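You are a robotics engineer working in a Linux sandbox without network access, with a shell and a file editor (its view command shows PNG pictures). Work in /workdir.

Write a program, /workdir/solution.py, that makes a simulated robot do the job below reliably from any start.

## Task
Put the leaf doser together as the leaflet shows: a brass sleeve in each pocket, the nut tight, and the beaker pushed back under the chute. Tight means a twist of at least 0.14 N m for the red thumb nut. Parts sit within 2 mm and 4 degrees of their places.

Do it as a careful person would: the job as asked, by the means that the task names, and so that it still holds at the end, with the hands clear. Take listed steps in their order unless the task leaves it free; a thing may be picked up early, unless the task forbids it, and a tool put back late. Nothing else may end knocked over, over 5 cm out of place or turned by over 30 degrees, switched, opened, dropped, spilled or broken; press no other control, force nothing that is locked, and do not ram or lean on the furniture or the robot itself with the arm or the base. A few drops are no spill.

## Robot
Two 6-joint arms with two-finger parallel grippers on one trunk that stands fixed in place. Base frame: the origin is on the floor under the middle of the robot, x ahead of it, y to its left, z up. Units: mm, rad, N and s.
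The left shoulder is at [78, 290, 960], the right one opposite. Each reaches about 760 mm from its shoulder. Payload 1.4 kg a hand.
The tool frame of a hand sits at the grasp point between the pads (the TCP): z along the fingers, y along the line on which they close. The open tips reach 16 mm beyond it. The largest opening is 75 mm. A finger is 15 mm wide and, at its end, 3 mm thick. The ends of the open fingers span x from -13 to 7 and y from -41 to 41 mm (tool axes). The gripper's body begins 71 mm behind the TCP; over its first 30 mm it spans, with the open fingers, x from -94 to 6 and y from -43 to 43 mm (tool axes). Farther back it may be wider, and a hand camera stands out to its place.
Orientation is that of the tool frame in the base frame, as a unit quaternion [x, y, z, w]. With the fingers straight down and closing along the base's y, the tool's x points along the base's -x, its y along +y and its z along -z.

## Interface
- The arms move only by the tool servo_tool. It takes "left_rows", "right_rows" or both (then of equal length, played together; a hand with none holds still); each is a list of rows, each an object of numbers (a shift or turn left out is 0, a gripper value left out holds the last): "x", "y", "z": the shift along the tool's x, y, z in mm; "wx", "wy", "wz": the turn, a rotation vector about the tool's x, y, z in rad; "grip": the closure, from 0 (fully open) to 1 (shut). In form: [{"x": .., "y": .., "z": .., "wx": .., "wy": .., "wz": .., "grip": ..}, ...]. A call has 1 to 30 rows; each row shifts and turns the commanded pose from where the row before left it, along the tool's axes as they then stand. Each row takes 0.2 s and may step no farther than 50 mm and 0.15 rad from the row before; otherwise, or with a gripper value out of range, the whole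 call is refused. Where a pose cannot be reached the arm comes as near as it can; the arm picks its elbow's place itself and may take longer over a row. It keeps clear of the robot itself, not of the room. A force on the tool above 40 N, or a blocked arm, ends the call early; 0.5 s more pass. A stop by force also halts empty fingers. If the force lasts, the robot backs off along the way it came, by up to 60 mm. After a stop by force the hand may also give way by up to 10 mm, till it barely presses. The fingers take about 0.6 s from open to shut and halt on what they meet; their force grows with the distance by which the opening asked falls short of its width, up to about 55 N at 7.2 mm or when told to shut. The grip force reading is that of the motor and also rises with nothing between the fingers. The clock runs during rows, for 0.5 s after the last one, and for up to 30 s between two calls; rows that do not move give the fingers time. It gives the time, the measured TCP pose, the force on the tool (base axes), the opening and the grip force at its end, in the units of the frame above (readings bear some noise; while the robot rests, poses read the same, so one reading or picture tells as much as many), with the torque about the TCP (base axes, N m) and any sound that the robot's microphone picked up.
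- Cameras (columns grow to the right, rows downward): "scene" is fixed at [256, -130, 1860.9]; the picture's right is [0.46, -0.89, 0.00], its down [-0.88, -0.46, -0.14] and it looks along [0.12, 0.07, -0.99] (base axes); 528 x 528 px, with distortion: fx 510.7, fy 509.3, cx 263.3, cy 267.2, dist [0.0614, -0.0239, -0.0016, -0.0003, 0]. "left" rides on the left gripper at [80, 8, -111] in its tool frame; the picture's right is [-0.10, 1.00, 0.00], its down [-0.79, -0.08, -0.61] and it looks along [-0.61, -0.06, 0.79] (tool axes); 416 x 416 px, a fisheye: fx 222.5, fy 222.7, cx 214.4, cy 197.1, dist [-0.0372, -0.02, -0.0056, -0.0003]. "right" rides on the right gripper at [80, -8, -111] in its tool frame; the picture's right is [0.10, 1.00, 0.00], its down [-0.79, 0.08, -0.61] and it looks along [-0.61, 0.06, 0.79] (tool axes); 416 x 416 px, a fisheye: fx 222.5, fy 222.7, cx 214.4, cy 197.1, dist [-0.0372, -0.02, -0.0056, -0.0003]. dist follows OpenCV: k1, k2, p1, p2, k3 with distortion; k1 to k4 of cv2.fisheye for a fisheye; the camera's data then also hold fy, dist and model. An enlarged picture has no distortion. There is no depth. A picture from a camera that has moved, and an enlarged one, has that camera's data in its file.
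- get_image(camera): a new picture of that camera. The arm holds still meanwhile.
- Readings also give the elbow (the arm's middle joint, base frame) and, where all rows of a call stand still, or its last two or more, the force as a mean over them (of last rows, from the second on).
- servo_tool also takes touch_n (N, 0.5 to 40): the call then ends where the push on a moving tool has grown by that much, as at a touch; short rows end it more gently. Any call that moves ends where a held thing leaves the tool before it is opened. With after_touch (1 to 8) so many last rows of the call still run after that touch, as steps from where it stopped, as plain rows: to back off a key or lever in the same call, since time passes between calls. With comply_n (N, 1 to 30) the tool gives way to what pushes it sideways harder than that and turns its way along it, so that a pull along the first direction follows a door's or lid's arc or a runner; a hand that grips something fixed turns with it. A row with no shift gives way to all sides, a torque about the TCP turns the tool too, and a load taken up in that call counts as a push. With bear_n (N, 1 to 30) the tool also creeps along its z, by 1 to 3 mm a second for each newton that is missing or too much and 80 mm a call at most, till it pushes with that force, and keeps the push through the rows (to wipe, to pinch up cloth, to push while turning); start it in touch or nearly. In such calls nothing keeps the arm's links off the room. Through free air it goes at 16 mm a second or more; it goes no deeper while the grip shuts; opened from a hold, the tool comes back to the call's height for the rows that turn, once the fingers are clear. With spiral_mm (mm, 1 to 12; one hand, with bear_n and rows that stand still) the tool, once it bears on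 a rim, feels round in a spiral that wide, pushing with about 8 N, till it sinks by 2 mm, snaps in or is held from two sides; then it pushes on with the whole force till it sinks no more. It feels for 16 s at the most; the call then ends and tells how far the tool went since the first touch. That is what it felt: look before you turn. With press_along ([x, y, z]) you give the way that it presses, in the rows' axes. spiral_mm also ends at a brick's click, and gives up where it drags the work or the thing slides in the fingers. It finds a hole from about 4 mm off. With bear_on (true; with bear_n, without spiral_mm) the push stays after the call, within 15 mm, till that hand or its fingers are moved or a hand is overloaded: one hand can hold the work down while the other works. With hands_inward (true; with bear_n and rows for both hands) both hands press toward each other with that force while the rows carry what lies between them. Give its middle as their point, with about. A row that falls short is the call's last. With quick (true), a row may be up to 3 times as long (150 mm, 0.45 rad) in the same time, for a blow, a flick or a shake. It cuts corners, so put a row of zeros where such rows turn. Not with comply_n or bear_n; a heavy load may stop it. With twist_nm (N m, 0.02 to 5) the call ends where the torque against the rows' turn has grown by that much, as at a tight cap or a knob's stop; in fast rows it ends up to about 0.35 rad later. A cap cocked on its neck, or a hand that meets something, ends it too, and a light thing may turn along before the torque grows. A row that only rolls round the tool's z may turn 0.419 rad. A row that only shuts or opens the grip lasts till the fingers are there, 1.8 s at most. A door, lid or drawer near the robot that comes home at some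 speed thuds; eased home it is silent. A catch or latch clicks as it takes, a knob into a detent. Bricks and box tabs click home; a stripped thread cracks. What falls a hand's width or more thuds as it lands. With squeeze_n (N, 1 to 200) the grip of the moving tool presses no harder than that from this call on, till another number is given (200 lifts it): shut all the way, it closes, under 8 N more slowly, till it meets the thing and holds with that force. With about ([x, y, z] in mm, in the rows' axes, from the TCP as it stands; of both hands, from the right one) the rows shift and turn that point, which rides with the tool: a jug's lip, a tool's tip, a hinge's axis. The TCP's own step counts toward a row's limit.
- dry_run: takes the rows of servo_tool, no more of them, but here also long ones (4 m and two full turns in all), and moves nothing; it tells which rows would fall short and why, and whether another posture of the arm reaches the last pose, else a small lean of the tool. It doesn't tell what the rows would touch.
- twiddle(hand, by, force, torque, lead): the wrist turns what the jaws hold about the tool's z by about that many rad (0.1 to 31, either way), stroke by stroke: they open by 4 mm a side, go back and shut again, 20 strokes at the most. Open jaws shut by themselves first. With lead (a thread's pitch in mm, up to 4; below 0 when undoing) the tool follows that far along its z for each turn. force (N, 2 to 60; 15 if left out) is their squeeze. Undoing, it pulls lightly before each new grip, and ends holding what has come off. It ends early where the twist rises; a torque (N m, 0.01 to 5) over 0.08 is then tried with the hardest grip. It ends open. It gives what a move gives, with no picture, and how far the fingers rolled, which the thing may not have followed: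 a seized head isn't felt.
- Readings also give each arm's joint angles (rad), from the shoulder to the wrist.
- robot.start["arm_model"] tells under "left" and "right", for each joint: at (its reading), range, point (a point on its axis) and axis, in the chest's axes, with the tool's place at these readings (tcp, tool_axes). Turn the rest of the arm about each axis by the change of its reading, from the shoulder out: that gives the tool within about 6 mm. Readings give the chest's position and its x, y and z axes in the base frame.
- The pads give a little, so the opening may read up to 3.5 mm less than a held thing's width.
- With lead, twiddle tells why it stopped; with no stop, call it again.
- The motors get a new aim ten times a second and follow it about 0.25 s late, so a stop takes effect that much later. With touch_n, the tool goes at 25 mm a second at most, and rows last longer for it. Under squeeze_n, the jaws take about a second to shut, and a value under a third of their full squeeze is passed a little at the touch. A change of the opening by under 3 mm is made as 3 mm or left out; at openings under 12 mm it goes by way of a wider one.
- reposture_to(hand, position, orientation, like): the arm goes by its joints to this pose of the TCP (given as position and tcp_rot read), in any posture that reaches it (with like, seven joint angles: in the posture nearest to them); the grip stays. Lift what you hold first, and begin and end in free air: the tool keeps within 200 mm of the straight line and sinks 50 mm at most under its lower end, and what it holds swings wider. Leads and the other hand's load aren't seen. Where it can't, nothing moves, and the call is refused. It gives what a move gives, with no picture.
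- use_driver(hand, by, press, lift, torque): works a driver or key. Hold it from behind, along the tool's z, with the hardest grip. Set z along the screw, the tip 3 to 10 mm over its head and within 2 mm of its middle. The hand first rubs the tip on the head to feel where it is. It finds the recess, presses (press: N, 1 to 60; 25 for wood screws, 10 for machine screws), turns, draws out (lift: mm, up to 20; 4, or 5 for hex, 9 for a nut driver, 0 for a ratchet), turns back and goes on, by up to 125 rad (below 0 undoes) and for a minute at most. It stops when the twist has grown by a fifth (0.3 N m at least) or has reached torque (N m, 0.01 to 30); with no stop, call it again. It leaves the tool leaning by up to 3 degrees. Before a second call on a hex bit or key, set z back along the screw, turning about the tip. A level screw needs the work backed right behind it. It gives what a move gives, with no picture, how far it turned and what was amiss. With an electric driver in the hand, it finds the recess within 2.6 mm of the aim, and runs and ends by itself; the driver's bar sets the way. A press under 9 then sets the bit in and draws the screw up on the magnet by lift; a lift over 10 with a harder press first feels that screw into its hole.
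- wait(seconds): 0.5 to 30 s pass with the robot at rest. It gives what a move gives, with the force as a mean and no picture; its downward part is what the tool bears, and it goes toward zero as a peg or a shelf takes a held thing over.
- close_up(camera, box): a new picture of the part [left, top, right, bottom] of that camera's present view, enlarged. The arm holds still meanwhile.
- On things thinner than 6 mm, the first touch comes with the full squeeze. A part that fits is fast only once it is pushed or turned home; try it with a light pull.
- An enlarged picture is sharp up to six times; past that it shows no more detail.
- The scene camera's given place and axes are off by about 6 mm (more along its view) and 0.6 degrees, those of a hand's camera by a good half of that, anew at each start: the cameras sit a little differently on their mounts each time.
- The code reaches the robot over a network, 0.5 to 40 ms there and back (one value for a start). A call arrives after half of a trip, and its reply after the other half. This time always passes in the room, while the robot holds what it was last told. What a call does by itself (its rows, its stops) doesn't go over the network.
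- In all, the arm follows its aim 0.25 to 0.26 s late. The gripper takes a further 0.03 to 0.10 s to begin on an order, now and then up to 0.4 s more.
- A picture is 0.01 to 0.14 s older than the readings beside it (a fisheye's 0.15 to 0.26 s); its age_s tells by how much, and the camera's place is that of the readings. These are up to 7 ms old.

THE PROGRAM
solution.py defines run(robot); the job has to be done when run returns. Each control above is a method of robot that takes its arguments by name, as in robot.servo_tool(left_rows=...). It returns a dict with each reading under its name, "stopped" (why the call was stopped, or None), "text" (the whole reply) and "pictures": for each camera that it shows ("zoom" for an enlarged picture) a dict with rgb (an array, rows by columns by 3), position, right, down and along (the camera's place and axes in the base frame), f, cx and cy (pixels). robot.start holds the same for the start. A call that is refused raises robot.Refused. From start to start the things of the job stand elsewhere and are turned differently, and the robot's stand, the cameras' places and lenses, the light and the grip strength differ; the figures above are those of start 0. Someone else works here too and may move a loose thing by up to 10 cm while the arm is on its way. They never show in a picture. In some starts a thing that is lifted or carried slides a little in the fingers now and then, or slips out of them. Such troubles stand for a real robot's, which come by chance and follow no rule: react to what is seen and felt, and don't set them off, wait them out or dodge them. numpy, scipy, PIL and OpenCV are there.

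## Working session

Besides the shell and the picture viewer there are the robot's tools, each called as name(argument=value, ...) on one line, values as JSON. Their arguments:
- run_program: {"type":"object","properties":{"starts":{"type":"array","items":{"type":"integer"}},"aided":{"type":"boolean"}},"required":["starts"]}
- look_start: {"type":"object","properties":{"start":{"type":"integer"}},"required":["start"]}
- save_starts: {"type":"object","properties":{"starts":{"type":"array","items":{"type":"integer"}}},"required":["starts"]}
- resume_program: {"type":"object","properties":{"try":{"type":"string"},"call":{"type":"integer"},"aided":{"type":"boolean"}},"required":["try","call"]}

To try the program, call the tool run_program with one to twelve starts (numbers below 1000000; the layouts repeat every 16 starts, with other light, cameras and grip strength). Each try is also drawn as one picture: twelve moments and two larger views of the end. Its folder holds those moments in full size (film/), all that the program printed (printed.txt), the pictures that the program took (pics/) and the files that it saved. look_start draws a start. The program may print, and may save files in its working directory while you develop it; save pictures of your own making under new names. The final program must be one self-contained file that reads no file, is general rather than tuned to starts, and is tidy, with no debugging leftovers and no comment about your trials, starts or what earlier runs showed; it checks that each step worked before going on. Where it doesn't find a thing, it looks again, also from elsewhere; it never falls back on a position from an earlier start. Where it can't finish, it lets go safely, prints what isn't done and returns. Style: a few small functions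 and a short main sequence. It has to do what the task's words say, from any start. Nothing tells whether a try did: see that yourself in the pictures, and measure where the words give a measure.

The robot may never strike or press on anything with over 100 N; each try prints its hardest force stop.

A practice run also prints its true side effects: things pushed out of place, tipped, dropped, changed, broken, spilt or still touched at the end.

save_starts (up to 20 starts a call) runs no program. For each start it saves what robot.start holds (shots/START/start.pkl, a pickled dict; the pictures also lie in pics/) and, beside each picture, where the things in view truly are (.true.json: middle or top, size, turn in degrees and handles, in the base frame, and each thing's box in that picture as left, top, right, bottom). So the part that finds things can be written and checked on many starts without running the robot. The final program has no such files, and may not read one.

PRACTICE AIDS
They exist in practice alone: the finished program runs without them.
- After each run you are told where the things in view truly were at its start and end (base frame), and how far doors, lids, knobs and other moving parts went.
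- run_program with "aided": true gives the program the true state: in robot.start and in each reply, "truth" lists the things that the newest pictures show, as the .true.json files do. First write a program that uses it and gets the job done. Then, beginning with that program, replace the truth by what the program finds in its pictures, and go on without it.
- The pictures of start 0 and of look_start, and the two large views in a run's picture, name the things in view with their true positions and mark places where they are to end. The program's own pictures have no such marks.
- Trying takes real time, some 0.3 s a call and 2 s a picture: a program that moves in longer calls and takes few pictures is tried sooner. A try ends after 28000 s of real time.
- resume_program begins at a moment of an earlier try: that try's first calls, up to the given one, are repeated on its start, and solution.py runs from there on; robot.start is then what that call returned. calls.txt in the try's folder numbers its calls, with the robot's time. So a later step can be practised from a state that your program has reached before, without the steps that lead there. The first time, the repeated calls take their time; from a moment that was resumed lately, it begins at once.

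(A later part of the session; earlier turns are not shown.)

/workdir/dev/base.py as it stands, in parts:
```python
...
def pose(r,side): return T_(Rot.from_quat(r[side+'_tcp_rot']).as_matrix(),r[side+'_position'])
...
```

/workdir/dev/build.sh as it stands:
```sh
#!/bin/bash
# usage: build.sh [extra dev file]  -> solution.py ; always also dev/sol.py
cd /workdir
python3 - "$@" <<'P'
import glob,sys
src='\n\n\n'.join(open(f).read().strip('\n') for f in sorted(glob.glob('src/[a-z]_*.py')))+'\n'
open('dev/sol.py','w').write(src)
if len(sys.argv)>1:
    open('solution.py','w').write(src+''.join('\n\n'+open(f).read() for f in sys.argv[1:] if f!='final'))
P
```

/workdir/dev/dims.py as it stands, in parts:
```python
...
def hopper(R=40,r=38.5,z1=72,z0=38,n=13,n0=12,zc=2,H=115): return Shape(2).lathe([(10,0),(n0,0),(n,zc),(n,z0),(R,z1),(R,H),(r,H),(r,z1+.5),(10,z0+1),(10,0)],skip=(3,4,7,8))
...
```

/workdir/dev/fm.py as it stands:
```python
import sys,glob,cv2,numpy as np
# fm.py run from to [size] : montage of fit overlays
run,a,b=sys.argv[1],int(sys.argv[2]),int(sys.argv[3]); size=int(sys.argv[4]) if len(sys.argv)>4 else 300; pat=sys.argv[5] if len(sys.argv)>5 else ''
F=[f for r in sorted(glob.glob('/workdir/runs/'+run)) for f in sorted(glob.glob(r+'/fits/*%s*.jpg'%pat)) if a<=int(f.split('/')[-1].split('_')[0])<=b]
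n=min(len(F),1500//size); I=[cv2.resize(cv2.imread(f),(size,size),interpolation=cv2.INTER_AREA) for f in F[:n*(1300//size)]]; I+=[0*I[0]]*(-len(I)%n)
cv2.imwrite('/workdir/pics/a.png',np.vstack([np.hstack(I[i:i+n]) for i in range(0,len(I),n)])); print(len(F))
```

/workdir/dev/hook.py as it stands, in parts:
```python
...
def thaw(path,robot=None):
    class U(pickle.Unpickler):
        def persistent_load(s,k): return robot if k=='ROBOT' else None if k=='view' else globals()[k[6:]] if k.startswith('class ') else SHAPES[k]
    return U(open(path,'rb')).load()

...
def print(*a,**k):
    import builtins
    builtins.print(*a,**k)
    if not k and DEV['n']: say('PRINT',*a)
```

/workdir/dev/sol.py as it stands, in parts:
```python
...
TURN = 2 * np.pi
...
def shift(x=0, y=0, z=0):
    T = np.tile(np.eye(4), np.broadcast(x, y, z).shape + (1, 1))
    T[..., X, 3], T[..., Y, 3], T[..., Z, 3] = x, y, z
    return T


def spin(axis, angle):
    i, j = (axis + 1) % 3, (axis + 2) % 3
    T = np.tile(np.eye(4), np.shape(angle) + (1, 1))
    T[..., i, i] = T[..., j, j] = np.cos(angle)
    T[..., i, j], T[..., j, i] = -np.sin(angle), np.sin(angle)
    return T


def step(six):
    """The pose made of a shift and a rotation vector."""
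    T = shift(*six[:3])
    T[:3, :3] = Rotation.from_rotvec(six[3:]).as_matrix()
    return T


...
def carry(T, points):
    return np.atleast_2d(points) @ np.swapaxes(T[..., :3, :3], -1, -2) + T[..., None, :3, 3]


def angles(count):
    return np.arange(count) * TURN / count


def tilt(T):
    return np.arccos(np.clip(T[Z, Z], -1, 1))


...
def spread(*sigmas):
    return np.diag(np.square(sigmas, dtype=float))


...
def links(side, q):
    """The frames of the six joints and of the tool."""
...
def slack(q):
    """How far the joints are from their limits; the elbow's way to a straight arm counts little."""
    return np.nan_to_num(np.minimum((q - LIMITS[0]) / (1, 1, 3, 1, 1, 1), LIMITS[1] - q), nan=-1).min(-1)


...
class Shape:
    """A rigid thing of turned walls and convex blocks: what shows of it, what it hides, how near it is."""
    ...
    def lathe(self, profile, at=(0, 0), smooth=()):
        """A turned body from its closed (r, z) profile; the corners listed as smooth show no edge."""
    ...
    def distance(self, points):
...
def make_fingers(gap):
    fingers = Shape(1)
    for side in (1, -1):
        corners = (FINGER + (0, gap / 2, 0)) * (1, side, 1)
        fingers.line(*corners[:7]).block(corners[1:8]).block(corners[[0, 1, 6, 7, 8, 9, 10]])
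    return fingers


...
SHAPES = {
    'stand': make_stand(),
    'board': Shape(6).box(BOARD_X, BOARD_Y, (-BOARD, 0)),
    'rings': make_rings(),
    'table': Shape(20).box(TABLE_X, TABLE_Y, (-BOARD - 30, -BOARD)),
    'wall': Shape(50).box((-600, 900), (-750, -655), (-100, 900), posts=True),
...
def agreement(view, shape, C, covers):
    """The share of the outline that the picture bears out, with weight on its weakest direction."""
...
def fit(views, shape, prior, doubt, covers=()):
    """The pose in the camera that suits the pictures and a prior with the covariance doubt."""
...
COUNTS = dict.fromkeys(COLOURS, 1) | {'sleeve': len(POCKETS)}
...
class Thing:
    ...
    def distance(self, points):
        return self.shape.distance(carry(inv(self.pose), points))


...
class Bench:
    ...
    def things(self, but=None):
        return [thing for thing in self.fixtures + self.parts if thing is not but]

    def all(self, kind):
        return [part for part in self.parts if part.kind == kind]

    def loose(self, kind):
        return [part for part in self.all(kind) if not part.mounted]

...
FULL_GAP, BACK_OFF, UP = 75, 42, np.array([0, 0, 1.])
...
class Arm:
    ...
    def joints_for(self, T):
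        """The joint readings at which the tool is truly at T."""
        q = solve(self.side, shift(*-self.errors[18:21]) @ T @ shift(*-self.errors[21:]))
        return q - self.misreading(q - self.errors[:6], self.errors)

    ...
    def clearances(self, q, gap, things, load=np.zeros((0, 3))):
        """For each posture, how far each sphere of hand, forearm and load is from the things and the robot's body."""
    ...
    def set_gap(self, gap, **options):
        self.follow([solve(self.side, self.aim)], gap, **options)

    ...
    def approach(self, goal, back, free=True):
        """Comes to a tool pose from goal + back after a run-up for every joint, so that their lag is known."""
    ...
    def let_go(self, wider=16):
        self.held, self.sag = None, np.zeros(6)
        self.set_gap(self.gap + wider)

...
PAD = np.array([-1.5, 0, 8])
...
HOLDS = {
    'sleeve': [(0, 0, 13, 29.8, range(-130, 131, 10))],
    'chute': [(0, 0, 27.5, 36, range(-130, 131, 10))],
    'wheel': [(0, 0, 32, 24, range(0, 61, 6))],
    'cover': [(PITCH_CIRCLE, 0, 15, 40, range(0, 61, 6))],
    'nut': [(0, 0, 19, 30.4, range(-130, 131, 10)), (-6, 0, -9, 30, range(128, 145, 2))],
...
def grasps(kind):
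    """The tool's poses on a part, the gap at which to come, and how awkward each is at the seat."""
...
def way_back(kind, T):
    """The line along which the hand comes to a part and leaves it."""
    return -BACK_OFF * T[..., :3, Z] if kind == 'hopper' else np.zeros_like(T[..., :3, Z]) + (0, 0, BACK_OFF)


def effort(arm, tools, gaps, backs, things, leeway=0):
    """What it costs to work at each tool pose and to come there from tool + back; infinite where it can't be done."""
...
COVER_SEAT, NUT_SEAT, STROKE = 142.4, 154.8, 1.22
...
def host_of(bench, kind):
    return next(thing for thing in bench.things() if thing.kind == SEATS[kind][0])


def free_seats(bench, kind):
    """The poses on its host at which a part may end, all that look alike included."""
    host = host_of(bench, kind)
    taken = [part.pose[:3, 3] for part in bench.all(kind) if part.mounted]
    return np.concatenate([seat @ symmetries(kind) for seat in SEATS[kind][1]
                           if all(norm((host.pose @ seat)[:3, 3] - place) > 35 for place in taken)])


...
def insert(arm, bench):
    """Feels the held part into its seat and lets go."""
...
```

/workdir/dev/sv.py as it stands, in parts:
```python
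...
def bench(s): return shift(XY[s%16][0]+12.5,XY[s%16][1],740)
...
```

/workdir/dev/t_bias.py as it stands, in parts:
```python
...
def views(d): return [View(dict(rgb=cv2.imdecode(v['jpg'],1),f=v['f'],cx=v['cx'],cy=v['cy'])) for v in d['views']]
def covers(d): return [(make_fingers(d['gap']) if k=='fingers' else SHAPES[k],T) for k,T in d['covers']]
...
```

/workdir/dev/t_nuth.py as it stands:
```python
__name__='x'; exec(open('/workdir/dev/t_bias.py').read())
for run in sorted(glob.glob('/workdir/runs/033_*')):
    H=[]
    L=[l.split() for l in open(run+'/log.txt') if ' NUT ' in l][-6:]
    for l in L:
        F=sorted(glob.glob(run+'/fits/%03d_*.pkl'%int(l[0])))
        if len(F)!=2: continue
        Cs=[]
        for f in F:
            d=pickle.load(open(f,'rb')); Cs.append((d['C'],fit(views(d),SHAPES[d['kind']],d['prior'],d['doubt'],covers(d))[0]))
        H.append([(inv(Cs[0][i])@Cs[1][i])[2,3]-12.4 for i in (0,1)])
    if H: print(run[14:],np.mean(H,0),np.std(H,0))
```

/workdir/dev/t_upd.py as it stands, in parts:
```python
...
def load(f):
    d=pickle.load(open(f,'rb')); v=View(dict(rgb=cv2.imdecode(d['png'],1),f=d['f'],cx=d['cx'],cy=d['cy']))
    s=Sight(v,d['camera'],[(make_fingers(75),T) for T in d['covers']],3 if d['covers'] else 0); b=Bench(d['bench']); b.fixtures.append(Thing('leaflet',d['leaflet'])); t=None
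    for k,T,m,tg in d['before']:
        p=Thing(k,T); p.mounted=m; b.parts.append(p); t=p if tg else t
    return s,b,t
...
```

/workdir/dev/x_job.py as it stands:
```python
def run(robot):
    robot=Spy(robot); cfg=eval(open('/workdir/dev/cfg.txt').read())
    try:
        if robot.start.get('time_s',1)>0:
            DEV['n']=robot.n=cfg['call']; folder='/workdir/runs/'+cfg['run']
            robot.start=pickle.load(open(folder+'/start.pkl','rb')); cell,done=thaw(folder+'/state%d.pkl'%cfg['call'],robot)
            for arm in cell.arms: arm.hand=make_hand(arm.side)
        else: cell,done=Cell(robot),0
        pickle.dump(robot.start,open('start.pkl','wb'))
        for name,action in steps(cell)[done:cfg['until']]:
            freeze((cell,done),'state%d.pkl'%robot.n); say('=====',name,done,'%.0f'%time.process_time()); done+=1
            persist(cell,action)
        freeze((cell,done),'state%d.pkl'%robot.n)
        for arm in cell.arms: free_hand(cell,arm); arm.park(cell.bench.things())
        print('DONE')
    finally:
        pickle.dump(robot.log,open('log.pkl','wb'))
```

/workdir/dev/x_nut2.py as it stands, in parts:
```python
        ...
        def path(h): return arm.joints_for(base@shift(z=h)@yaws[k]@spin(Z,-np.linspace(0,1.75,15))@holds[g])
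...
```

View /workdir/pics/a.png

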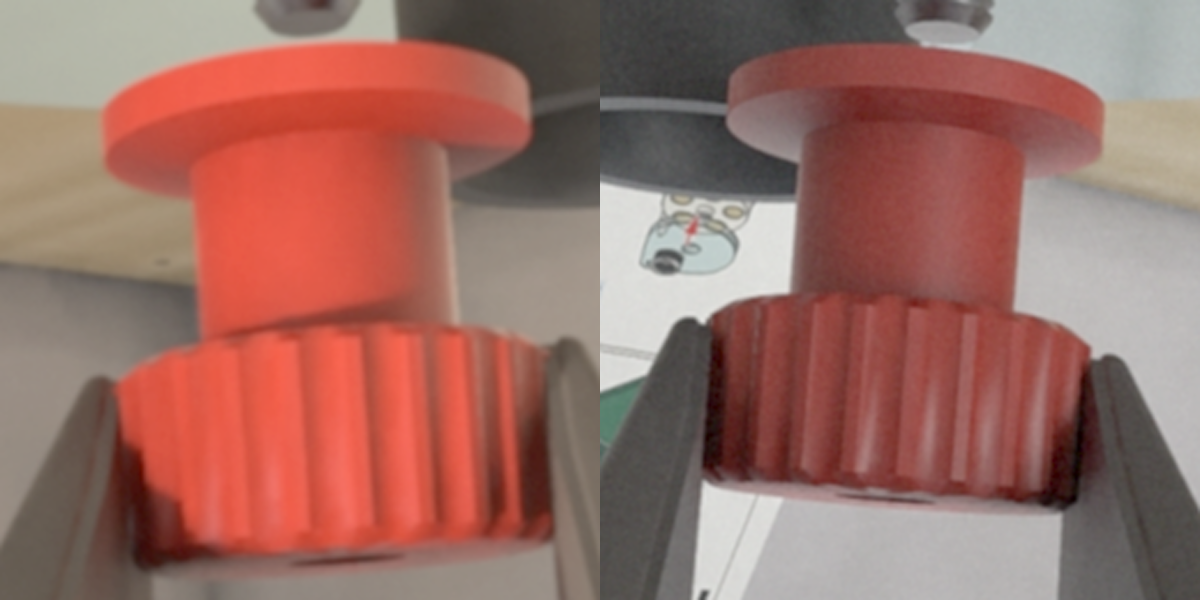

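```bash
cd /workdir; export OMP_NUM_THREADS=1; cat > dev/t_dims5.py <<'E'
__name__='x'; exec(open('/workdir/dev/t_bias.py').read())
def mk(rf=15,rn=8.8,z0=18,c=1,rh=15.2,zf=3,smooth=()): return Shape(1).lathe([(4,0),(rf,0),(rf,zf),(rn,zf),(rn,z0),(rh-c,z0),(rh,z0+c),(rh,32-c),(rh-c,32),(4,32)],smooth=smooth)
D={}
for f in sorted(glob.glob('/workdir/runs/03[134]_*/fits/*held_nut.pkl')):
    d=pickle.load(open(f,'rb')); M=d['mount']
    if np.sqrt(d['doubt'][0,0])>4: d['C']=inv(M)@shift(*PAD)@spin(Y,.6)@shift(*-PAD)@M@d['prior']
    k=(f.split('/')[3],round(d['gap']*2))
    if len(D.setdefault(k,[]))<6: D[k].append((d,views(d)[:1],covers(d)))
D={k:v for k,v in D.items() if len(v)>2}; print(len(D))
for name,sh in (('old',SHAPES['nut']),('cham',mk()),('s67',mk(smooth=(6,7))),('s58',mk(smooth=(5,8))),('s6',mk(smooth=(6,))),('rh15',mk(rh=15)),('rh15.4',mk(rh=15.4)),('rn9',mk(rn=9)),('c1.3',mk(c=1.3))):
    A=[];S=[];Mn=[]
    for k,v in D.items():
        z=[]
        for d,V,cov in v:
            C=fit(V,sh,d['C'],spread(2.5,2.5,2.5,.04,.04,.04),cov)[0]; A.append(agreement(V[0],sh,C,cov)); z.append(norm(carry(C,(0,0,16))[0]))
        S+=list(z-np.median(z)); Mn.append(np.median(z))
    print(name,'agree %.3f low %.3f'%(np.mean(A),np.percentile(A,15)),'sd %.2f'%np.std(S),'max %.1f'%np.abs(S).max(),'depth %.2f'%np.mean(Mn),flush=True)
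E
python3 dev/t_dims5.py
```

```text
23
old agree 0.452 low 0.411 sd 0.91 max 7.1 depth 148.66
cham agree 0.489 low 0.448 sd 0.14 max 0.5 depth 149.33
s67 agree 0.573 low 0.514 sd 0.15 max 0.5 depth 149.37
s58 agree 0.471 low 0.431 sd 0.84 max 5.2 depth 148.85
s6 agree 0.513 low 0.466 sd 0.14 max 0.4 depth 149.30
rh15 agree 0.483 low 0.432 sd 0.15 max 0.5 depth 149.18
rh15.4 agree 0.479 low 0.437 sd 0.15 max 0.6 depth 149.44
rn9 agree 0.494 low 0.455 sd 0.14 max 0.6 depth 149.42
c1.3 agree 0.473 low 0.435 sd 0.15 max 0.5 depth 149.14
```

```bash
cd /workdir; export OMP_NUM_THREADS=1; cat > /tmp/e.py <<'E'
import sys; sys.path.insert(0,'dev'); from ed import sub
sub('b',"""    'nut': Shape(1).lathe([(4, 0), (15, 0), (15, 3), (8.8, 3), (8.8, 19), (15.2, 19), (15.2, 31), (4, 32)]),""",
"""    'nut': Shape(1).lathe([(4, 0), (15, 0), (15, 3), (9, 3), (9, 18), (14.2, 18), (15.2, 19), (15.2, 31), (14.2, 32),
                           (4, 32)], smooth=(6, 7)),""")
sub('h',"'nut': ('cover', [shift(z=NUT_SEAT - COVER_SEAT + 7.3)]),","'nut': ('stand', [shift(z=NUT_SEAT + 7.3)]),")
sub('h',"'cover': ('stand', [shift(z=COVER_SEAT)]),","'cover': ('stand', [shift(z=142.4)]),")
sub('h',"COVER_SEAT, NUT_SEAT, STROKE = 142.4, 154.8, 1.22","NUT_SEAT, STROKE = 154.8, 1.22")
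E
python3 /tmp/e.py; dev/build.sh; python3 dev/t_nuth.py; cat > dev/t_cons.py <<'E'
__name__='x'; exec(open('/workdir/dev/t_bias.py').read())
def load(kind,pat='034_*',most=5):
    D={}
    for f in sorted(glob.glob('/workdir/runs/%s/fits/*held_%s.pkl'%(pat,kind))):
        d=pickle.load(open(f,'rb')); M=d['mount']
        if np.sqrt(d['doubt'][0,0])>4 and np.sqrt(d['doubt'][2,2])>4: d['C']=inv(M)@shift(*PAD)@spin(Y,.6)@shift(*-PAD)@M@d['prior']
        n=int(f.split('/')[-1][:3]); k=next((k for k in D if k[0]==f.split('/')[3] and n-D[k][-1][3]<6),(f.split('/')[3],n))
        D.setdefault(k,[]).append((d,views(d)[:1],covers(d),n))
    return [v[:most] for v in D.values() if len(v)>2][:20]
def test(name,sh,D):
    A=[];S=[];Mn=[]
    for v in D:
        z=[]
        for d,V,cov,n in v:
            C=fit(V,sh,d['C'],spread(2.5,2.5,2.5,.04,.04,.04),cov)[0]; A.append(agreement(V[0],sh,C,cov)); z.append(norm(carry(C,sh.middle)[0]))
        S+=list(z-np.median(z)); Mn.append(np.median(z))
    print(name,len(D),'agree %.3f low %.3f'%(np.mean(A),np.percentile(A,15)),'sd %.2f'%np.std(S),'max %.1f'%np.abs(S).max(),'depth %.2f'%np.mean(Mn),flush=True)
if sys.argv[1:]==['all']:
    for kind in COUNTS: test(kind,SHAPES[kind],load(kind))
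E
python3 dev/t_cons.py all
```

```text
033_start72 [0.35 0.34] [0.27 0.25]
033_start81 [0.17 0.11] [0.15 0.13]
033_start900 [0.25 0.13] [0.18 0.17]
033_start901 [0.43 0.05] [0.28 0.32]
033_start905 [0.35 0.28] [0.29 0.27]
033_start91 [0.18 0.14] [0.1  0.06]
033_start919 [0.38 0.31] [0.28 0.27]
lid 7 agree 0.564 low 0.543 sd 0.48 max 2.0 depth 146.80
wheel 8 agree 0.527 low 0.489 sd 0.51 max 2.6 depth 149.10
cover 8 agree 0.446 low 0.390 sd 0.16 max 0.5 depth 127.36
nut 10 agree 0.587 low 0.542 sd 0.16 max 0.7 depth 150.26
beaker 7 agree 0.604 low 0.556 sd 0.50 max 1.9 depth 146.27
hopper 7 agree 0.593 low 0.552 sd 0.90 max 3.5 depth 161.10
chute 8 agree 0.611 low 0.538 sd 0.63 max 2.1 depth 147.17
sleeve 20 agree 0.570 low 0.518 sd 5.27 max 30.6 depth 148.48
```

```bash
cd /workdir/runs; for r in 034_start99 034_start102; do echo == $r; sed -n '/===== put the hopper/,/===== put the lid/p' $r/log.txt | cut -c1-130 | grep -B12 -A3 'not in the fingers'; done
```

```text
== 034_start99
475 ===== put the hopper in place 11 174
477 update 9s hopper [ 594. -385.  798.] tilt 0 az -35 -> hopper [ 594. -387.  798.] tilt 1 az -6 0.56 missing []
477 plan hopper right pitch 54 gap 25 stage False 1s
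479   fit r hopper 0.54 [ 0.7  2.3 -1.6 -0.2 -0.3  0.2] sd [10.3 10.1  5.8  8.6  8.6  6.9] -> [0.5 0.3 0.2 0.2 0.2 6.9]
480   app [ 0.5  0.  -2.4] q [ -1.8   6.3   6.9 -20.1   2.5  13.4] F [-3.4, 0.3, 0.9]
481   app [ 1.5 -0.7 -1. ] q [ 0.2  6.3 -4.1 -5.1 -4.5  0.4] F [-3.2, -0.2, 0.5]
484   fit r held hopper 0.07 [ 4.3  1.7 -8.3  0.8 -1.4  0.1] sd [14.3  3.3  6.1  1.7  6.9  1.7] -> [2.4 2.6 1.8 1.3 1.1 1.7]
484 PRINT the hopper is not in the fingers
488 update 7s hopper [ 596. -346.  798.] tilt 0 az 0 -> hopper [ 595. -437.  769.] tilt 72 az -89 0.62 missing []
488 plan hopper right pitch 54 gap 25 stage False 0s
490   fit r hopper 0.70 [ 6.6 -5.  -4.7 -0.2  0.4 -0.6] sd [ 9.8 10.2  6.1  8.   7.8  8.5] -> [0.5 0.3 0.2 0.2 0.2 8.4]
== 034_start102
378 ===== put the hopper in place 11 157
383 update 8s hopper [ 559. -295.  798.] tilt 0 az -3 -> hopper [ 557. -303.  798.] tilt 1 az -18 0.56 missing []
383 plan hopper right pitch 54 gap 25 stage False 1s
385   fit r hopper 0.56 [-3.6  4.2 -4.  -1.   0.4  2.5] sd [7.3 6.2 6.  0.7 0.9 6.9] -> [0.5 0.3 0.2 0.2 0.2 6.8]
386   app [-0.7 -2.2 -2.7] q [-4.   5.5  2.  -3.8 -0.7 -0.8] F [-3.0, 0.7, 1.3]
387   app [ 0.3 -0.6 -1.1] q [-1.   3.5  2.  -7.8 -0.7  0.2] F [-2.6, 0.0, 2.1]
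390   fit r held hopper 0.08 [-8.5  2.2  3.2  1.1  0.8  0.4] sd [14.2  3.3  6.1  1.7  6.9  1.7] -> [2.  1.3 0.8 0.6 0.8 1.7]
390 PRINT the hopper is not in the fingers
394 update 5s hopper [ 555. -338.  788.] tilt 0 az 0 -> hopper [ 633. -297.  760.] tilt 80 az 20 0.53 missing []
394 plan hopper right pitch 110 gap 52 stage hopper [ 532. -429.  762.] tilt 71 az 60 19s
396   fit r hopper 0.47 [-3.   1.   3.3 -0.1 -0.8 -0.1] sd [4.3 8.7 5.8 6.8 3.  3.1] -> [0.6 0.2 0.6 0.2 0.3 2.9]
```

```bash
cd /workdir; python3 - <<'E'
import pickle
for run,a,b in (('034_start99',477,488),('034_start102',383,394)):
    for n,name,kw,r in pickle.load(open('runs/%s/log.pkl'%run,'rb')):
        if a<=n<=b: print(n,name,r.get('right_finger_gap'),r.get('right_position'),r.get('right_contact_force'),[(t['centre'],t['tilt']) for t in r.get('truth',[]) if 'steel' in t['name']],r.get('stopped') or '', [l for l in r['text'].split('\n') if 'sound' in l.lower() or 'thud' in l][:1])
E
python3 dev/fm.py 034_start99 479 484 400; cp pics/a.png pics/b.png;  python3 dev/fm.py 034_start102 385 390 400; python3 -c "
import cv2,numpy as np
a,b=cv2.imread('pics/b.png'),cv2.imread('pics/a.png'); cv2.imwrite('pics/a.png',np.hstack([a[:400,:800],b[:400,:800]]))"
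```

```text
477 close_up None None None [([596.0, -369.0, 797.0], 0)]  []
478 servo_tool 24.9 [557.6, -335.2, 883.9] [-0.5, 0.5, 1.6] [([596.0, -369.0, 797.0], 0)]  []
479 close_up None None None [([596.0, -369.0, 797.0], 0)]  []
480 servo_tool 24.9 [590.0, -330.3, 849.5] [-3.4, 0.3, 0.9] [([596.0, -369.0, 797.0], 0)]  []
481 servo_tool 24.9 [591.1, -330.8, 851.4] [-3.2, -0.2, 0.5] [([598.0, -423.0, 762.0], 72)]  []
482 servo_tool 0.0 [591.4, -330.9, 851.7] [-1.9, 0.0, 1.6] [([598.0, -423.0, 762.0], 72)]  []
483 servo_tool 0.0 [591.5, -331.3, 892.3] [-1.3, 0.0, -1.9] [([598.0, -423.0, 762.0], 72)]  []
484 close_up None None None [([598.0, -423.0, 762.0], 72)]  []
485 servo_tool 0.0 [591.5, -330.9, 923.0] [-0.6, -1.0, -1.9] [([598.0, -423.0, 762.0], 72)]  []
486 servo_tool 16.0 [591.6, -330.7, 923.2] [0.5, 0.4, -1.4] [([598.0, -423.0, 762.0], 72)]  []
487 servo_tool 75.0 [553.5, -344.4, 938.4] [-2.5, -0.3, 0.1] [([598.0, -423.0, 762.0], 72)]  []
488 close_up None None None [([598.0, -423.0, 762.0], 72)]  []
383 close_up None None None [([572.0, -286.0, 797.0], 0)]  []
384 servo_tool 24.8 [530.2, -325.5, 879.0] [-0.7, 0.6, 1.3] [([572.0, -286.0, 797.0], 0)]  []
385 close_up None None None [([572.0, -286.0, 797.0], 0)]  []
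386 servo_tool 24.8 [562.2, -326.9, 843.5] [-3.0, 0.7, 1.3] [([646.0, -274.0, 766.0], 78)]  []
387 servo_tool 24.8 [562.9, -325.2, 845.0] [-2.6, 0.0, 2.1] [([650.0, -282.0, 766.0], 78)]  []
388 servo_tool 0.0 [563.0, -325.1, 844.7] [-3.0, -0.4, 0.7] [([650.0, -282.0, 766.0], 78)]  []
389 servo_tool 0.0 [564.7, -325.3, 889.2] [-0.3, 0.3, -2.1] [([650.0, -282.0, 766.0], 78)]  []
390 close_up None None None [([650.0, -282.0, 766.0], 78)]  []
391 servo_tool 0.0 [564.5, -325.4, 918.0] [0.0, -0.1, -1.4] [([650.0, -282.0, 766.0], 78)]  []
392 servo_tool 16.1 [564.7, -325.4, 918.6] [0.3, 0.3, -1.8] [([650.0, -282.0, 766.0], 78)]  []
393 servo_tool 75.0 [518.0, -368.4, 930.8] [-3.8, 2.5, -0.5] [([650.0, -282.0, 766.0], 78)]  []
394 close_up None None None [([650.0, -282.0, 766.0], 78)]  []
2
2
```

View /workdir/pics/a.png

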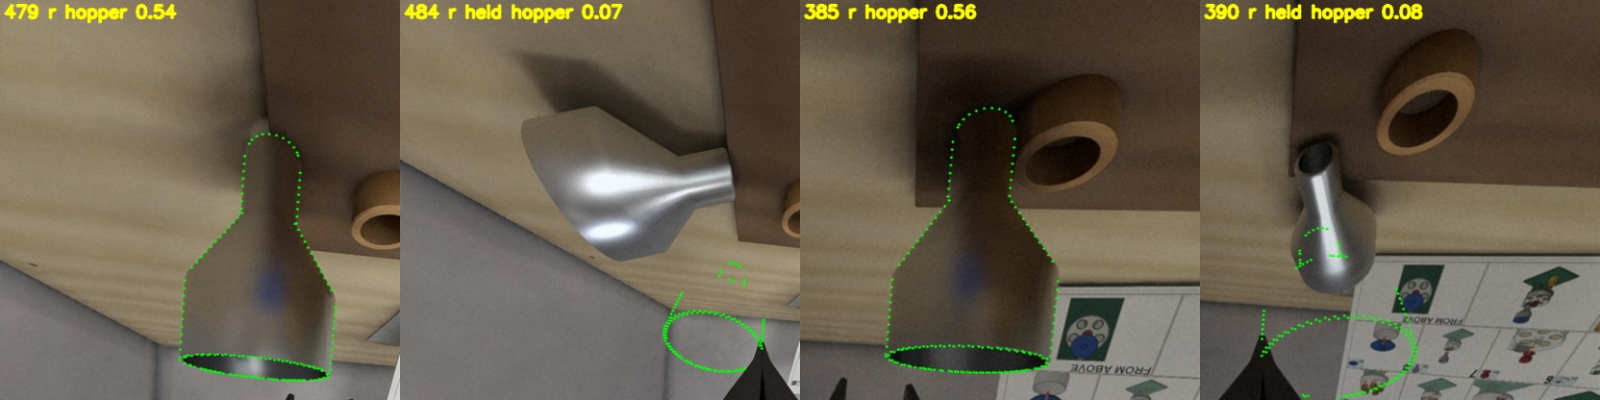

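```bash
cd /workdir; export OMP_NUM_THREADS=1; cat > /tmp/t.py <<'E'
__name__='x'; exec(open('/workdir/dev/t_bias.py').read())
H=SHAPES['hopper']; rim=carry(spin(Z,angles(360)),(38.6,0,115))[:,0]; rim=np.vstack([rim,rim*(40/38.6,40/38.6,1)])
def room(T,gap): return make_fingers(gap).distance(carry(inv(T),rim)).min()
holds,gaps,_=grasps('hopper')
for g in (9,12,14,16,17,18,38):
    print('pitch %.0f'%np.degrees(np.arctan2(holds[g][0,2],-holds[g][2,2])),[(gap,round(room(holds[g],gap),1),round(room(shift(z=-3)@holds[g],gap),1),round(room(shift(3,0,-3)@holds[g],gap),1)) for gap in (20,25,32,40)])
for run in sorted(glob.glob('/workdir/runs/03[134]_*')):
    L={n:r for n,_,_,r in pickle.load(open(run+'/log.pkl','rb'))}; txt=open(run+'/log.txt').read().split('\n')
    for i,l in enumerate(txt):
        if 'plan hopper' in l and 'gap 25' in l:
            m=next(t for t in txt[i:] if ' fit ' in t); n=int(m.split()[0]); d=pickle.load(open(glob.glob(run+'/fits/%03d_*hopper.pkl'%n)[0],'rb')); s=d['side']; nm='left' if s>0 else 'right'
            P=links(s,d['q'])[-1]@d['mount']@d['C']
            if tilt(P)>.5: continue
            out=[]
            for k in range(n+1,n+4):
                r=L[k]
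                if r[nm+'_finger_gap']<10: break
                q=(np.array(r[nm+'_joint angles'])[[0,1,3,4,5,6]]-(0,0,0,0,TURN/4,0))*(-s,1,1,1,s,-s); T=inv(P)@links(s,q)[-1]; out.append(round(room(T,25),1))
            print(run[14:],l.split()[3:6],out,next(t for t in txt[i:] if 'taken' in t or 'PRINT' in t)[:70])
E
python3 /tmp/t.py | sed 's/np.float64//g'
```

```text
pitch 0 [(20, (1.4), (0.9), (0.3)), (25, (1.8), (1.5), (1.0)), (32, (2.4), (2.0), (1.5)), (40, (3.1), (2.6), (2.0))]
pitch 18 [(20, (2.8), (2.5), (2.1)), (25, (3.5), (3.3), (2.5)), (32, (4.3), (4.1), (3.4)), (40, (5.0), (4.7), (4.0))]
pitch 30 [(20, (3.4), (3.4), (2.8)), (25, (4.1), (4.0), (3.4)), (32, (5.0), (4.9), (4.3)), (40, (5.9), (5.8), (5.0))]
pitch 42 [(20, (3.8), (2.9), (3.2)), (25, (5.2), (4.1), (4.0)), (32, (6.9), (5.8), (4.9)), (40, (8.6), (7.4), (6.6))]
pitch 48 [(20, (2.7), (1.5), (2.7)), (25, (4.0), (2.7), (3.7)), (32, (5.3), (4.0), (5.3)), (40, (6.9), (5.4), (6.8))]
pitch 54 [(20, (1.4), (-0.2), (0.9)), (25, (2.3), (0.8), (1.9)), (32, (3.6), (1.9), (3.1)), (40, (4.8), (3.1), (4.4))]
pitch 58 [(20, (2.3), (0.6), (1.6)), (25, (3.2), (1.6), (2.7)), (32, (4.4), (2.8), (3.8)), (40, (5.8), (3.8), (5.0))]
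031_start64 ['right', 'pitch', '48'] [(6.3), (7.7), (5.9)] 396 taken 3.8 [-1.7  0.8  0.4  0.3  0.6 -0. ]
031_start67 ['right', 'pitch', '54'] [(1.1)] 438 PRINT the hopper is not in the fingers
031_start68 ['right', 'pitch', '54'] [(-1.1)] 419 taken 4.8 [-1.2  1.3  4.8  0.9  4.1  0.9]
031_start74 ['right', 'pitch', '42'] [(2.1), (4.3), (5.3)] 301 taken 3.4 [-0.8  1.   0.2  0.6  0.7  0.3]
031_start78 ['right', 'pitch', '42'] [(3.1), (4.3), (5.7)] 452 taken 3.8 [0.1 0.7 0.9 0.6 0.3 0.4]
033_start72 ['right', 'pitch', '42'] [(2.1)] 382 taken 4.0 [-0.9  1.1  1.4  0.3  1.4  0.8]
033_start90 ['right', 'pitch', '42'] [(2.0), (5.9), (5.6)] 442 taken 4.2 [ 4.2 -2.7 -3.2  1.3 -0.8  1.1]
033_start900 ['right', 'pitch', '54'] [(-0.4)] 409 taken 4.2 [-0.9  0.7 -0.3 -0.   1.3  0.1]
033_start901 ['right', 'pitch', '54'] [(-0.0), (2.9), (3.2)] 452 taken 4.6 [-0.9  1.1  2.9  0.6  4.5  0.5]
033_start905 ['right', 'pitch', '48'] [(2.4)] 422 taken 4.1 [-1.2  1.1  1.9  0.9  1.6  0.6]
033_start919 ['right', 'pitch', '48'] [(2.2), (2.9)] 472 taken 4.2 [-0.3  1.4  2.6  2.1  1.2 -0.7]
034_start102 ['right', 'pitch', '54'] [(1.0), (2.6)] 390 PRINT the hopper is not in the fingers
034_start106 ['right', 'pitch', '42'] [(3.7), (5.3), (5.4)] 250 taken 3.6 [-0.5 -1.5  2.5 -1.6  2.4  0.2]
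034_start109 ['right', 'pitch', '54'] [(3.7), (4.1), (4.7)] 395 taken 4.3 [-2.9  1.3  1.6  0.8  1.3  0.7]
034_start110 ['right', 'pitch', '42'] [(4.8)] 378 taken 3.4 [-2.1  1.3  0.4  0.6 -0.6  0.1]
034_start111 ['right', 'pitch', '48'] [(2.2), (2.8), (3.8)] 389 taken 3.8 [-1.8  1.3  2.4  1.   1.  -0.1]
034_start99 ['right', 'pitch', '54'] [(0.5), (2.2)] 484 PRINT the hopper is not in the fingers
```

```bash
cd /workdir; export OMP_NUM_THREADS=1; cat > /tmp/t.py <<'E'
exec(open('/workdir/dev/sol.py').read()); exec(open('/workdir/dev/hook.py').read())
import os; os.chdir('/tmp'); np.set_printoptions(precision=2)
cell,done=thaw('/workdir/runs/034_start106/state478.pkl'); B=cell.bench; arm=cell.arms[1]
part=B.loose('hopper')[0]; kind='hopper'; host=host_of(B,kind); seats=host.pose@free_seats(B,kind); others=B.things(part)
holds,gaps,awk=grasps(kind); print(host.pose[:3,3],arm.errors[:6],arm.errors[18:])
for name,hold in [(g,holds[g]) for g in (16,17,18,38,39,47)]+[('dev%d'%a,holds[38]@step(np.r_[-1.3,-1,1.4,0,np.radians(a),0])) for a in (3,-3)]:
    T=shift(z=3)@seats@hold; q=np.array([arm.joints_for(shift(z=h)@T) for h in (0,37)]); s=slack(q).min(0); k=s.argmax()
    room=[(arm.clearances(qq[k][None],25,others)[0]+.2*arm.radii).min().round(1) if np.isfinite(qq[k]).all() else None for qq in q]
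    print(name,'slack %.3f'%s[k],q[:,k].tolist() and q[0,k],q[1,k],room)
E
python3 /tmp/t.py | cut -c1-200 | sed 's/np.float64//g'
```

```text
[610.1  -69.35 882.39] [ 0.01  0.   -0.   -0.04 -0.05 -0.02] [-15.83  -6.89   3.11  -2.53   1.03   1.76]
16 slack -1.000 [nan nan nan nan nan nan] [nan nan nan nan nan nan] [None, None]
17 slack -1.000 [nan nan nan nan nan nan] [nan nan nan nan nan nan] [None, None]
18 slack -1.000 [nan nan nan nan nan nan] [nan nan nan nan nan nan] [None, None]
38 slack 0.095 [ 0.4   0.78  0.92  0.46  0.14 -0.04] [ 0.4   0.83  0.69  0.65  0.14 -0.04] [(70.8), (114.0)]
39 slack 0.101 [ 0.34  0.77  0.94  0.46 -0.1   0.11] [ 0.34  0.82  0.7   0.64 -0.1   0.11] [(74.8), (114.0)]
47 slack 0.402 [ 0.37  0.78  1.64 -0.65  0.01  0.02] [ 0.37  0.71  1.61 -0.54  0.01  0.02] [(-8.8), (19.6)]
dev3 slack -1.000 [nan nan nan nan nan nan] [nan nan nan nan nan nan] [None, None]
dev-3 slack 0.145 [ 0.4   0.74  1.03  0.34  0.14 -0.04] [ 0.4   0.76  0.84  0.51  0.14 -0.04] [(72.1), (114.5)]
```

```bash
cd /workdir/runs; for r in 034_start{98,99,102,108,109,110,111}; do echo == $r; sed -n '/===== put the hopper/,/===== push/p' $r/log.txt | grep -v ' app \|held\|plan\|update\|taken\|=====\|PRINT\|SET' | awk '/HIGH/{f=1} {print}' | sed 's/ sd .*//; s/  */ /g' | tr '\n' '|' | sed 's/| *[0-9]* / | /g; s/fit . //g' | cut -c1-1150; echo; done
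```

```text
== 034_start98
377 hopper 0.74 [ 1.9 -1.2 2.2 -0.2 -0.5 -0.1] | stand 0.17 [ 0.8 0.4 0.3 0. -0.1 0.1] | cover 0.54 [ 0.2 -1. 2.3 0.3 0. -0. ] | HIGH [-3.2 -2.5 24.5] | cover 0.56 [ 0.3 -0.3 0. -0. -0. -0.1] | LOOK [-2.8 -1.5 19.9] | cover 0.49 [-0.2 0.1 -0.2 -0. 0. -0. ] | LOOK [-0.3 -1. 8.1] | cover 0.52 [ 2.1 -2.8 -0.4 -0.3 -0.2 -0.4] | hopper 0.58 [ 0.5 -0.1 -0.5 0.1 0.5 0. ] | END hopper True | lid 0.56 [5. 2.6 0.8 0.9 0.9 0. ] | stand 0.00 [-0. 0. 0. -0. 0. -0.] | hopper 0.61 [ 2.2 -0.8 -2.1 0.4 -0.1 0.4] | HIGH [-1.8 -0.6 26.5] | hopper 0.57 [ 0. 0.7 -0.4 0.1 0.1 0. ] | LOOK [ 0.1 -0.7 14.9] | hopper 0.59 [ 0.1 -1.2 1.2 -0.2 -0.1 -0. ] | LOOK [ 0.9 -0.5 0.2] | hopper 0.47 [-0.3 0.2 -0.5 0.1 0. -0. ] | lid 0.57 [ 0.7 -0. -0.6 -0.2 0.1 0. ] | END lid True|

== 034_start99
479 hopper 0.54 [ 0.7 2.3 -1.6 -0.2 -0.3 0.2] | hopper 0.70 [ 6.6 -5. -4.7 -0.2 0.4 -0.6] | stand 0.30 [ 2.6 2.1 1.7 0.3 -0.3 0.1] | cover 0.49 [ 1.2 1.7 4.5 0.5 -0.3 -0.4] | HIGH [-4.5 -4. 19.7] | cover 0.59 [-1.1 0.4 -1.2 -0.1 0.2 0.1] | LOOK [-0.6 -1.4 14.8] | cover 0.53 [ 0.5 -0.6 0.6 -0.1 -0.1 0. ] | LOOK [-0.4 -0.1 12.8] | cover 0.59 [-0.8 0.7 0.9 0.1 0.1 0.1] | LOOK [0.3 0.3 8. ] | cover 0.52 [-0.8 -0.6 -1. -0.1 0.1 -0. ] | hopper 0.54 [ 0.4 0.3 -1. -0.4 0.9 0. ] | END hopper True | lid 0.60 [ 4.1 -2.3 -1.4 -0.3 1.4 -0. ] | stand 0.00 [-0. 0. 0. -0. -0. 0.] | hopper 0.57 [ 2.1 1.8 -0.1 -0.2 -0.1 0.4] | HIGH [-3.5 -2.5 23.8] | hopper 0.61 [-0.4 0.3 0.4 -0.1 0. 0.1] | LOOK [-1.6 -0.8 14.5] | hopper 0.58 [ 0.1 -0.4 0. 0. 0. -0. ] | LOOK [-0.6 -0.5 0.7] | hopper 0.55 [ 0.2 -1.5 -2.3 -0.2 0.1 -0.1] | lid 0.60 [ 0.1 -0.1 -0. 0. 0.1 -0. ] | END lid True|

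== 034_start102
385 hopper 0.56 [-3.6 4.2 -4. -1. 0.4 2.5] | hopper 0.47 [-3. 1. 3.3 -0.1 -0.8 -0.1] | hopper 0.65 [ 3.2 -0.5 1. -0.2 -0.2 -0. ] | stand 0.23 [-5.8 -4.7 -3.1 -0.5 0.8 -0.2] | cover 0.50 [-2.8 -3.2 -1.9 -0.1 0.9 -1.1] | HIGH [ 0.5 0.4 28.1] | cover 0.52 [ 0.4 0. 0.9 0.1 -0. -0.1] | LOOK [-2.5 -1.4 20.4] | cover 0.52 [-0.7 0.1 -0.2 -0.1 0.1 0. ] | LOOK [ 0.7 -0.2 8.3] | cover 0.54 [ 0.4 -1.6 -0.1 -0.2 -0.1 -0.2] | hopper 0.59 [-0.2 -0.5 -0.9 -0.4 1.1 0. ] | END hopper True | lid 0.52 [ 3.4 2.9 -0.1 -1.9 -0.7 0. ] | stand 0.00 [-1.5 0. -0.7 -0. 0.2 0.1] | hopper 0.55 [-0.7 0.9 -0.8 -0.3 0.2 0.2] | HIGH [ 0.6 -1.6 22.1] | hopper 0.58 [-0.3 -0.6 -0.4 -0. 0.1 -0. ] | LOOK [ 0.2 0. 14.4] | hopper 0.61 [ 0.2 0.8 -0.7 0. -0. 0.1] | LOOK [2.3 2. 0.2] | hopper 0.45 [ 1.4 -1.4 0.6 -0.1 -0.2 -0.1] | lid 0.55 [ 0.9 -0.5 -0.8 0.1 0.5 -0. ] | END lid True|

== 034_start108
459 hopper 0.64 [-0.6 -1.2 1.4 -0.3 -0.6 -0.1] | stand 0.00 [ 1.5 -0.1 0.5 -0. -0.2 0.1] | cover 0.48 [ 1.1 -1.9 2.1 -0.1 -0.4 0.7] | HIGH [-1.8 -1.5 20.1] | cover 0.52 [-0.2 0.3 0.3 0.1 -0. 0.3] | LOOK [-2.6 0. 20.1] | cover 0.49 [ 0.3 -0.7 0.3 0. -0. 0.2] | LOOK [0.3 0.1 8.2] | cover 0.45 [ 0.2 -3.8 -1.7 -0.4 0.1 -0.4] | hopper 0.60 [ 0.3 -0.1 -1.6 0.8 1.1 0. ] | END hopper True | lid 0.52 [3.6 6.7 5.1 1.9 0.1 0.1] | stand 0.00 [-0. -0. 0. -0. 0. 0.] | hopper 0.53 [ 1.7 -2.7 -2. 0. -0.5 -0.2] | HIGH [-0.8 1.1 24.8] | hopper 0.46 [-0.1 0.4 -0.7 0.1 0. 0. ] | LOOK [-0. 0.3 14. ] | hopper 0.43 [ 0.5 -1.5 1. -0.2 -0.1 0. ] | LOOK [ 1.1 -0.7 0.2] | hopper 0.47 [-0.5 0.8 -1.8 0.2 0.1 -0.1] | lid 0.49 [ 1.2 -0.5 -0.7 -0. 0.6 0. ] | END lid True|

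== 034_start109
389 hopper 0.58 [-0.9 -0.3 -2.7 -0.2 0.4 0.2] | stand 0.25 [ 2.7 3.5 2.2 0.3 -0.4 0.1] | cover 0.51 [ 1.8 2.6 3.8 0.5 -0.4 -0.2] | HIGH [-3.4 -0.4 24.6] | cover 0.57 [-1. 0.2 -0.7 -0. 0.2 -0. ] | LOOK [-1.4 -2.2 21.3] | cover 0.50 [ 0.6 0.2 0.4 -0. -0.1 0. ] | LOOK [0.1 0.7 8.5] | cover 0.54 [-0.6 -1.2 -0.6 -0.2 0.1 -0.1] | hopper 0.60 [ 0.7 0.3 -0.5 -0.3 0.7 0. ] | END hopper True | lid 0.60 [ 4.6 -2.4 -0.1 -0.1 0. -0. ] | stand 0.00 [ 0. 0. 0. -0. -0. 0.] | hopper 0.59 [ 2.5 0.9 -0.4 -0. 0.1 0.2] | HIGH [-3. -0.1 22.9] | hopper 0.54 [-0.4 0.3 0.2 0. 0. 0. ] | LOOK [-2.2 -1.2 14.9] | hopper 0.63 [ 0.3 0.7 0.8 -0. -0.1 0.1] | LOOK [0.8 0.2 0.3] | hopper 0.60 [ 0.1 -1.1 -0.9 -0.1 0. -0.1] | lid 0.61 [ 0.4 -0.4 -0.2 -0. 0.5 -0. ] | END lid True|

== 034_start110
374 hopper 0.50 [ 3.4 -0.3 -0.8 -1. 0.3 0.7] | stand 0.27 [ 7.2 4.8 3.2 0.5 -0.8 -0.2] | cover 0.53 [ 0.8 3.6 3.3 0.6 -0.2 -0.5] | HIGH [-1. -2.9 24.7] | cover 0.55 [-1. -0.3 -0.5 -0. 0.1 -0. ] | LOOK [-1.5 0.7 23.4] | cover 0.55 [-0.1 -0.2 -0.1 0. 0. -0.1] | LOOK [-0.1 -0.4 5.7] | cover 0.53 [ 0.2 -0.9 -0.2 -0.1 -0. -0.1] | hopper 0.56 [ 0.3 -0. -1.7 -0.5 1.4 0. ] | END hopper True | lid 0.46 [ 4.7 4.7 -0.1 -0.2 -1. -0. ] | stand 0.00 [13.1 2.6 6.6 0.3 -1.6 0.1] | hopper 0.56 [ 0.1 1.3 -1.8 -0.1 0.3 0.3] | HIGH [-1. -2.4 21.5] | hopper 0.48 [-0.1 -0. 0.1 -0.1 0. 0. ] | LOOK [-1.4 0. 15. ] | hopper 0.63 [ 0.2 0.5 0.2 0. -0.1 0. ] | LOOK [0.6 0.6 0.1] | hopper 0.56 [-0.1 -1.2 -0.9 -0.1 0.1 -0.1] | lid 0.53 [ 0.6 -0.2 -0.1 -0.3 0.3 0. ] | END lid True|

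== 034_start111
383 hopper 0.55 [ 4.8 2.1 -1.2 -0. -0.3 -0. ] | stand 0.31 [ 3.4 0.6 1.4 0.1 -0.4 -0.3] | cover 0.54 [ 0.4 -0.1 0.7 0.1 0. -0.3] | HIGH [-3.9 0.8 26.1] | cover 0.58 [-0. -0.5 -0.4 -0. 0.1 -0. ] | LOOK [-1. -1.7 21.6] | cover 0.58 [-0.7 0.4 -0.3 0. 0.1 0. ] | LOOK [ 0.2 -0.8 8.3] | cover 0.56 [ 0.1 -1.7 -0.3 -0.2 0. -0.2] | hopper 0.58 [-0.1 -1.1 -1.2 -0.5 1.4 -0. ] | END hopper True | lid 0.58 [ 3.5 2.4 -0.8 -0.1 0.9 0.1] | stand 0.00 [ 0. -0. 0. -0. -0. 0.] | hopper 0.58 [ 0.6 1.6 -1.2 -0.1 0.2 0.3] | HIGH [-0.9 -2.5 21.4] | hopper 0.53 [ 0.5 -0.4 0.7 -0.1 -0.1 -0. ] | LOOK [ 0.5 -0.2 14.1] | hopper 0.58 [ 0.1 0.2 1. -0. -0. 0. ] | LOOK [0.1 0.6 0.4] | hopper 0.60 [-0.4 -0.6 -2.1 -0.1 0.1 -0. ] | lid 0.67 [ 0.3 0.3 0.4 0. -0.1 0. ] | END lid True|
```

```bash
cd /workdir; export OMP_NUM_THREADS=1; sed -i "s/if np.sqrt(d\['doubt'\]\[0,0\])>4 and np.sqrt(d\['doubt'\]\[2,2\])>4:/if np.trace(d['doubt'][3:,3:])>.012:/" dev/t_cons.py; cat > /tmp/e.py <<'E'
import sys; sys.path.insert(0,'dev'); from ed import sub
sub('f',"""    'hopper': [(0, y, 98, 3, range(-54, 55, 6)) for y in (39.3, -39.3)] + [(0, y, 102, 3, [58]) for y in (39.3, -39.3)]
              + [(0, 0, 14, 30, [*range(-120, -59, 10), *range(80, 121, 10)])],""",
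"""    'hopper': [(0, 0, 14, 30, [*range(-120, -59, 10), *range(80, 121, 10)])] + [
        (0, y, foot, 3, pitches) for y in (39.3, -39.3)
        for foot, pitches in ((99, range(-54, 43, 6)), (101, (48, 54)), (104, (60, 66)))],""")
sub('f',"found.append((T, min(width + 22, FULL_GAP), awkward + (foot > HOLDS[kind][0][2])))","found.append((T, max(width + 22, LEAST_GAP), awkward))")
sub('e',"FULL_GAP, BACK_OFF, UP = 75, 42, np.array([0, 0, 1.])","LEAST_GAP, FULL_GAP, BACK_OFF, UP = 40, 75, 42, np.array([0, 0, 1.])")
sub('e',"""    def let_go(self, wider=16):
        self.held, self.sag = None, np.zeros(6)
        self.set_gap(self.gap + wider)""","""    def let_go(self):
        self.held, self.sag = None, np.zeros(6)
        self.set_gap(max(self.gap + 16, LEAST_GAP))""")
sub('h',"""    for _ in range(3):
        arm.approach(goal, way_back(part.kind, goal))
""","""    arm.approach(shift(*back / 2) @ goal, back / 2)
    for _ in range(3):
        arm.approach(goal, back)
""")
sub('h',"""    goal = part.pose @ hold
    if not np.isfinite(effort(arm, goal[None], gap, way_back(part.kind, goal), bench.things(part), leeway + 2)[0]):""",
"""    goal = part.pose @ hold
    back = way_back(part.kind, goal)
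    if not np.isfinite(effort(arm, goal[None], gap, back, bench.things(part), leeway + 2)[0]):""")
sub('h',"""    part, host = arm.held, host_of(bench, arm.held.kind)
    part.pose = arm.tool @ arm.grasp
    views =""","""    part, host, wide = arm.held, host_of(bench, arm.held.kind), wide or arm.held.kind == 'nut'
    part.pose = arm.tool @ arm.grasp
    views =""")
E
python3 /tmp/e.py; dev/build.sh; grep -n "let_go(" dev/sol.py; cat > /tmp/t.py <<'E'
import sys; sys.argv=sys.argv[:1]; exec(open('/workdir/dev/t_cons.py').read())
test('sleeve',SHAPES['sleeve'],load('sleeve'))
rim=carry(spin(Z,angles(360)),(38.6,0,115))[:,0]; rim=np.vstack([rim,rim*(40/38.6,40/38.6,1)])
def room(T,gap): return float(make_fingers(gap).distance(carry(inv(T),rim)).min().round(1))
holds,gaps,_=grasps('hopper')
for g in range(12,33,1):
    print('%.0f:'%np.degrees(np.arctan2(holds[g][0,2],-holds[g][2,2])),room(holds[g],gaps[g]),room(shift(z=-3)@holds[g],gaps[g]),end=' | ')
E
python3 /tmp/t.py
```

```text
957:    def let_go(self):
1400:    arm.let_go()
1458:    arm.let_go()
1570:        arm.let_go()
sleeve 20 agree 0.570 low 0.517 sd 5.27 max 30.6 depth 148.48
-54: -1.5 -2.1 | -48: -1.6 -1.5 | -42: -1.1 -1.6 | -36: -0.7 -1.1 | -30: -0.2 -0.6 | -24: 0.3 -0.2 | -18: 1.3 0.5 | -12: 1.8 1.3 | -6: 2.7 2.0 | 0: 3.1 2.7 | 6: 4.0 3.6 | 12: 4.5 4.1 | 18: 5.0 4.9 | 24: 5.5 5.5 | 30: 6.4 6.0 | 36: 8.0 6.8 | 42: 9.0 7.9 | 48: 8.3 6.9 | 54: 6.5 4.8 | 60: 6.2 4.3 | 66: 3.7 1.5 | 
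```

```bash
cd /workdir; export OMP_NUM_THREADS=1; python3 - <<'E'
import sys; sys.path.insert(0,'dev'); from ed import sub
sub('f',"((99, range(-54, 43, 6)), (101, (48, 54)), (104, (60, 66)))","((99, range(0, 43, 6)), (102, (-24, -12, 48, 54)), (105, (60, 66)))")
E
dev/build.sh; cat > /tmp/t.py <<'E'
import sys; sys.argv=sys.argv[:1]; exec(open('/workdir/dev/t_cons.py').read())
sh=SHAPES['sleeve']
for v in load('sleeve'):
    z=[round(float(norm(carry(d['C'],sh.middle)[0])),1) for d,V,cov,n in v]
    if np.ptp(z)>1.5: print([n for *_,n in v],z,[round(d['gap'],1) for d,*_ in v])
E
python3 /tmp/t.py
```

```text
[148, 152, 154, 156, 159] [153.4, 153.9, 153.5, 152.8, 166.4] [28.3, 28.3, 28.3, 28.3, 28.3]
[171, 175, 177, 179, 182] [153.2, 153.8, 153.6, 152.9, 132.3] [28.3, 28.3, 28.3, 28.3, 28.2]
[208, 212, 214, 216] [150.2, 150.4, 150.5, 119.5] [28.8, 28.8, 28.8, 28.8]
[98, 102, 104, 106] [151.5, 152.8, 152.1, 151.1] [28.7, 28.7, 28.7, 28.7]
[138, 142, 144, 146] [151.1, 152.0, 151.2, 150.3] [28.3, 28.3, 28.3, 28.3]
[90, 94, 96, 98, 101] [144.9, 145.6, 145.1, 144.7, 143.9] [28.8, 28.8, 28.8, 28.8, 28.8]
[153, 157, 159, 161] [142.7, 144.2, 144.6, 116.5] [28.2, 28.2, 28.2, 28.2]
```

```bash
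cd /workdir; dev/build.sh dev/hook.py dev/x_job.py; du -sh runs | tail -1; df -h /workdir | tail -1
```

```text
5.5G	runs
/dev/vda        252G  7.1G   75G   9% /
```

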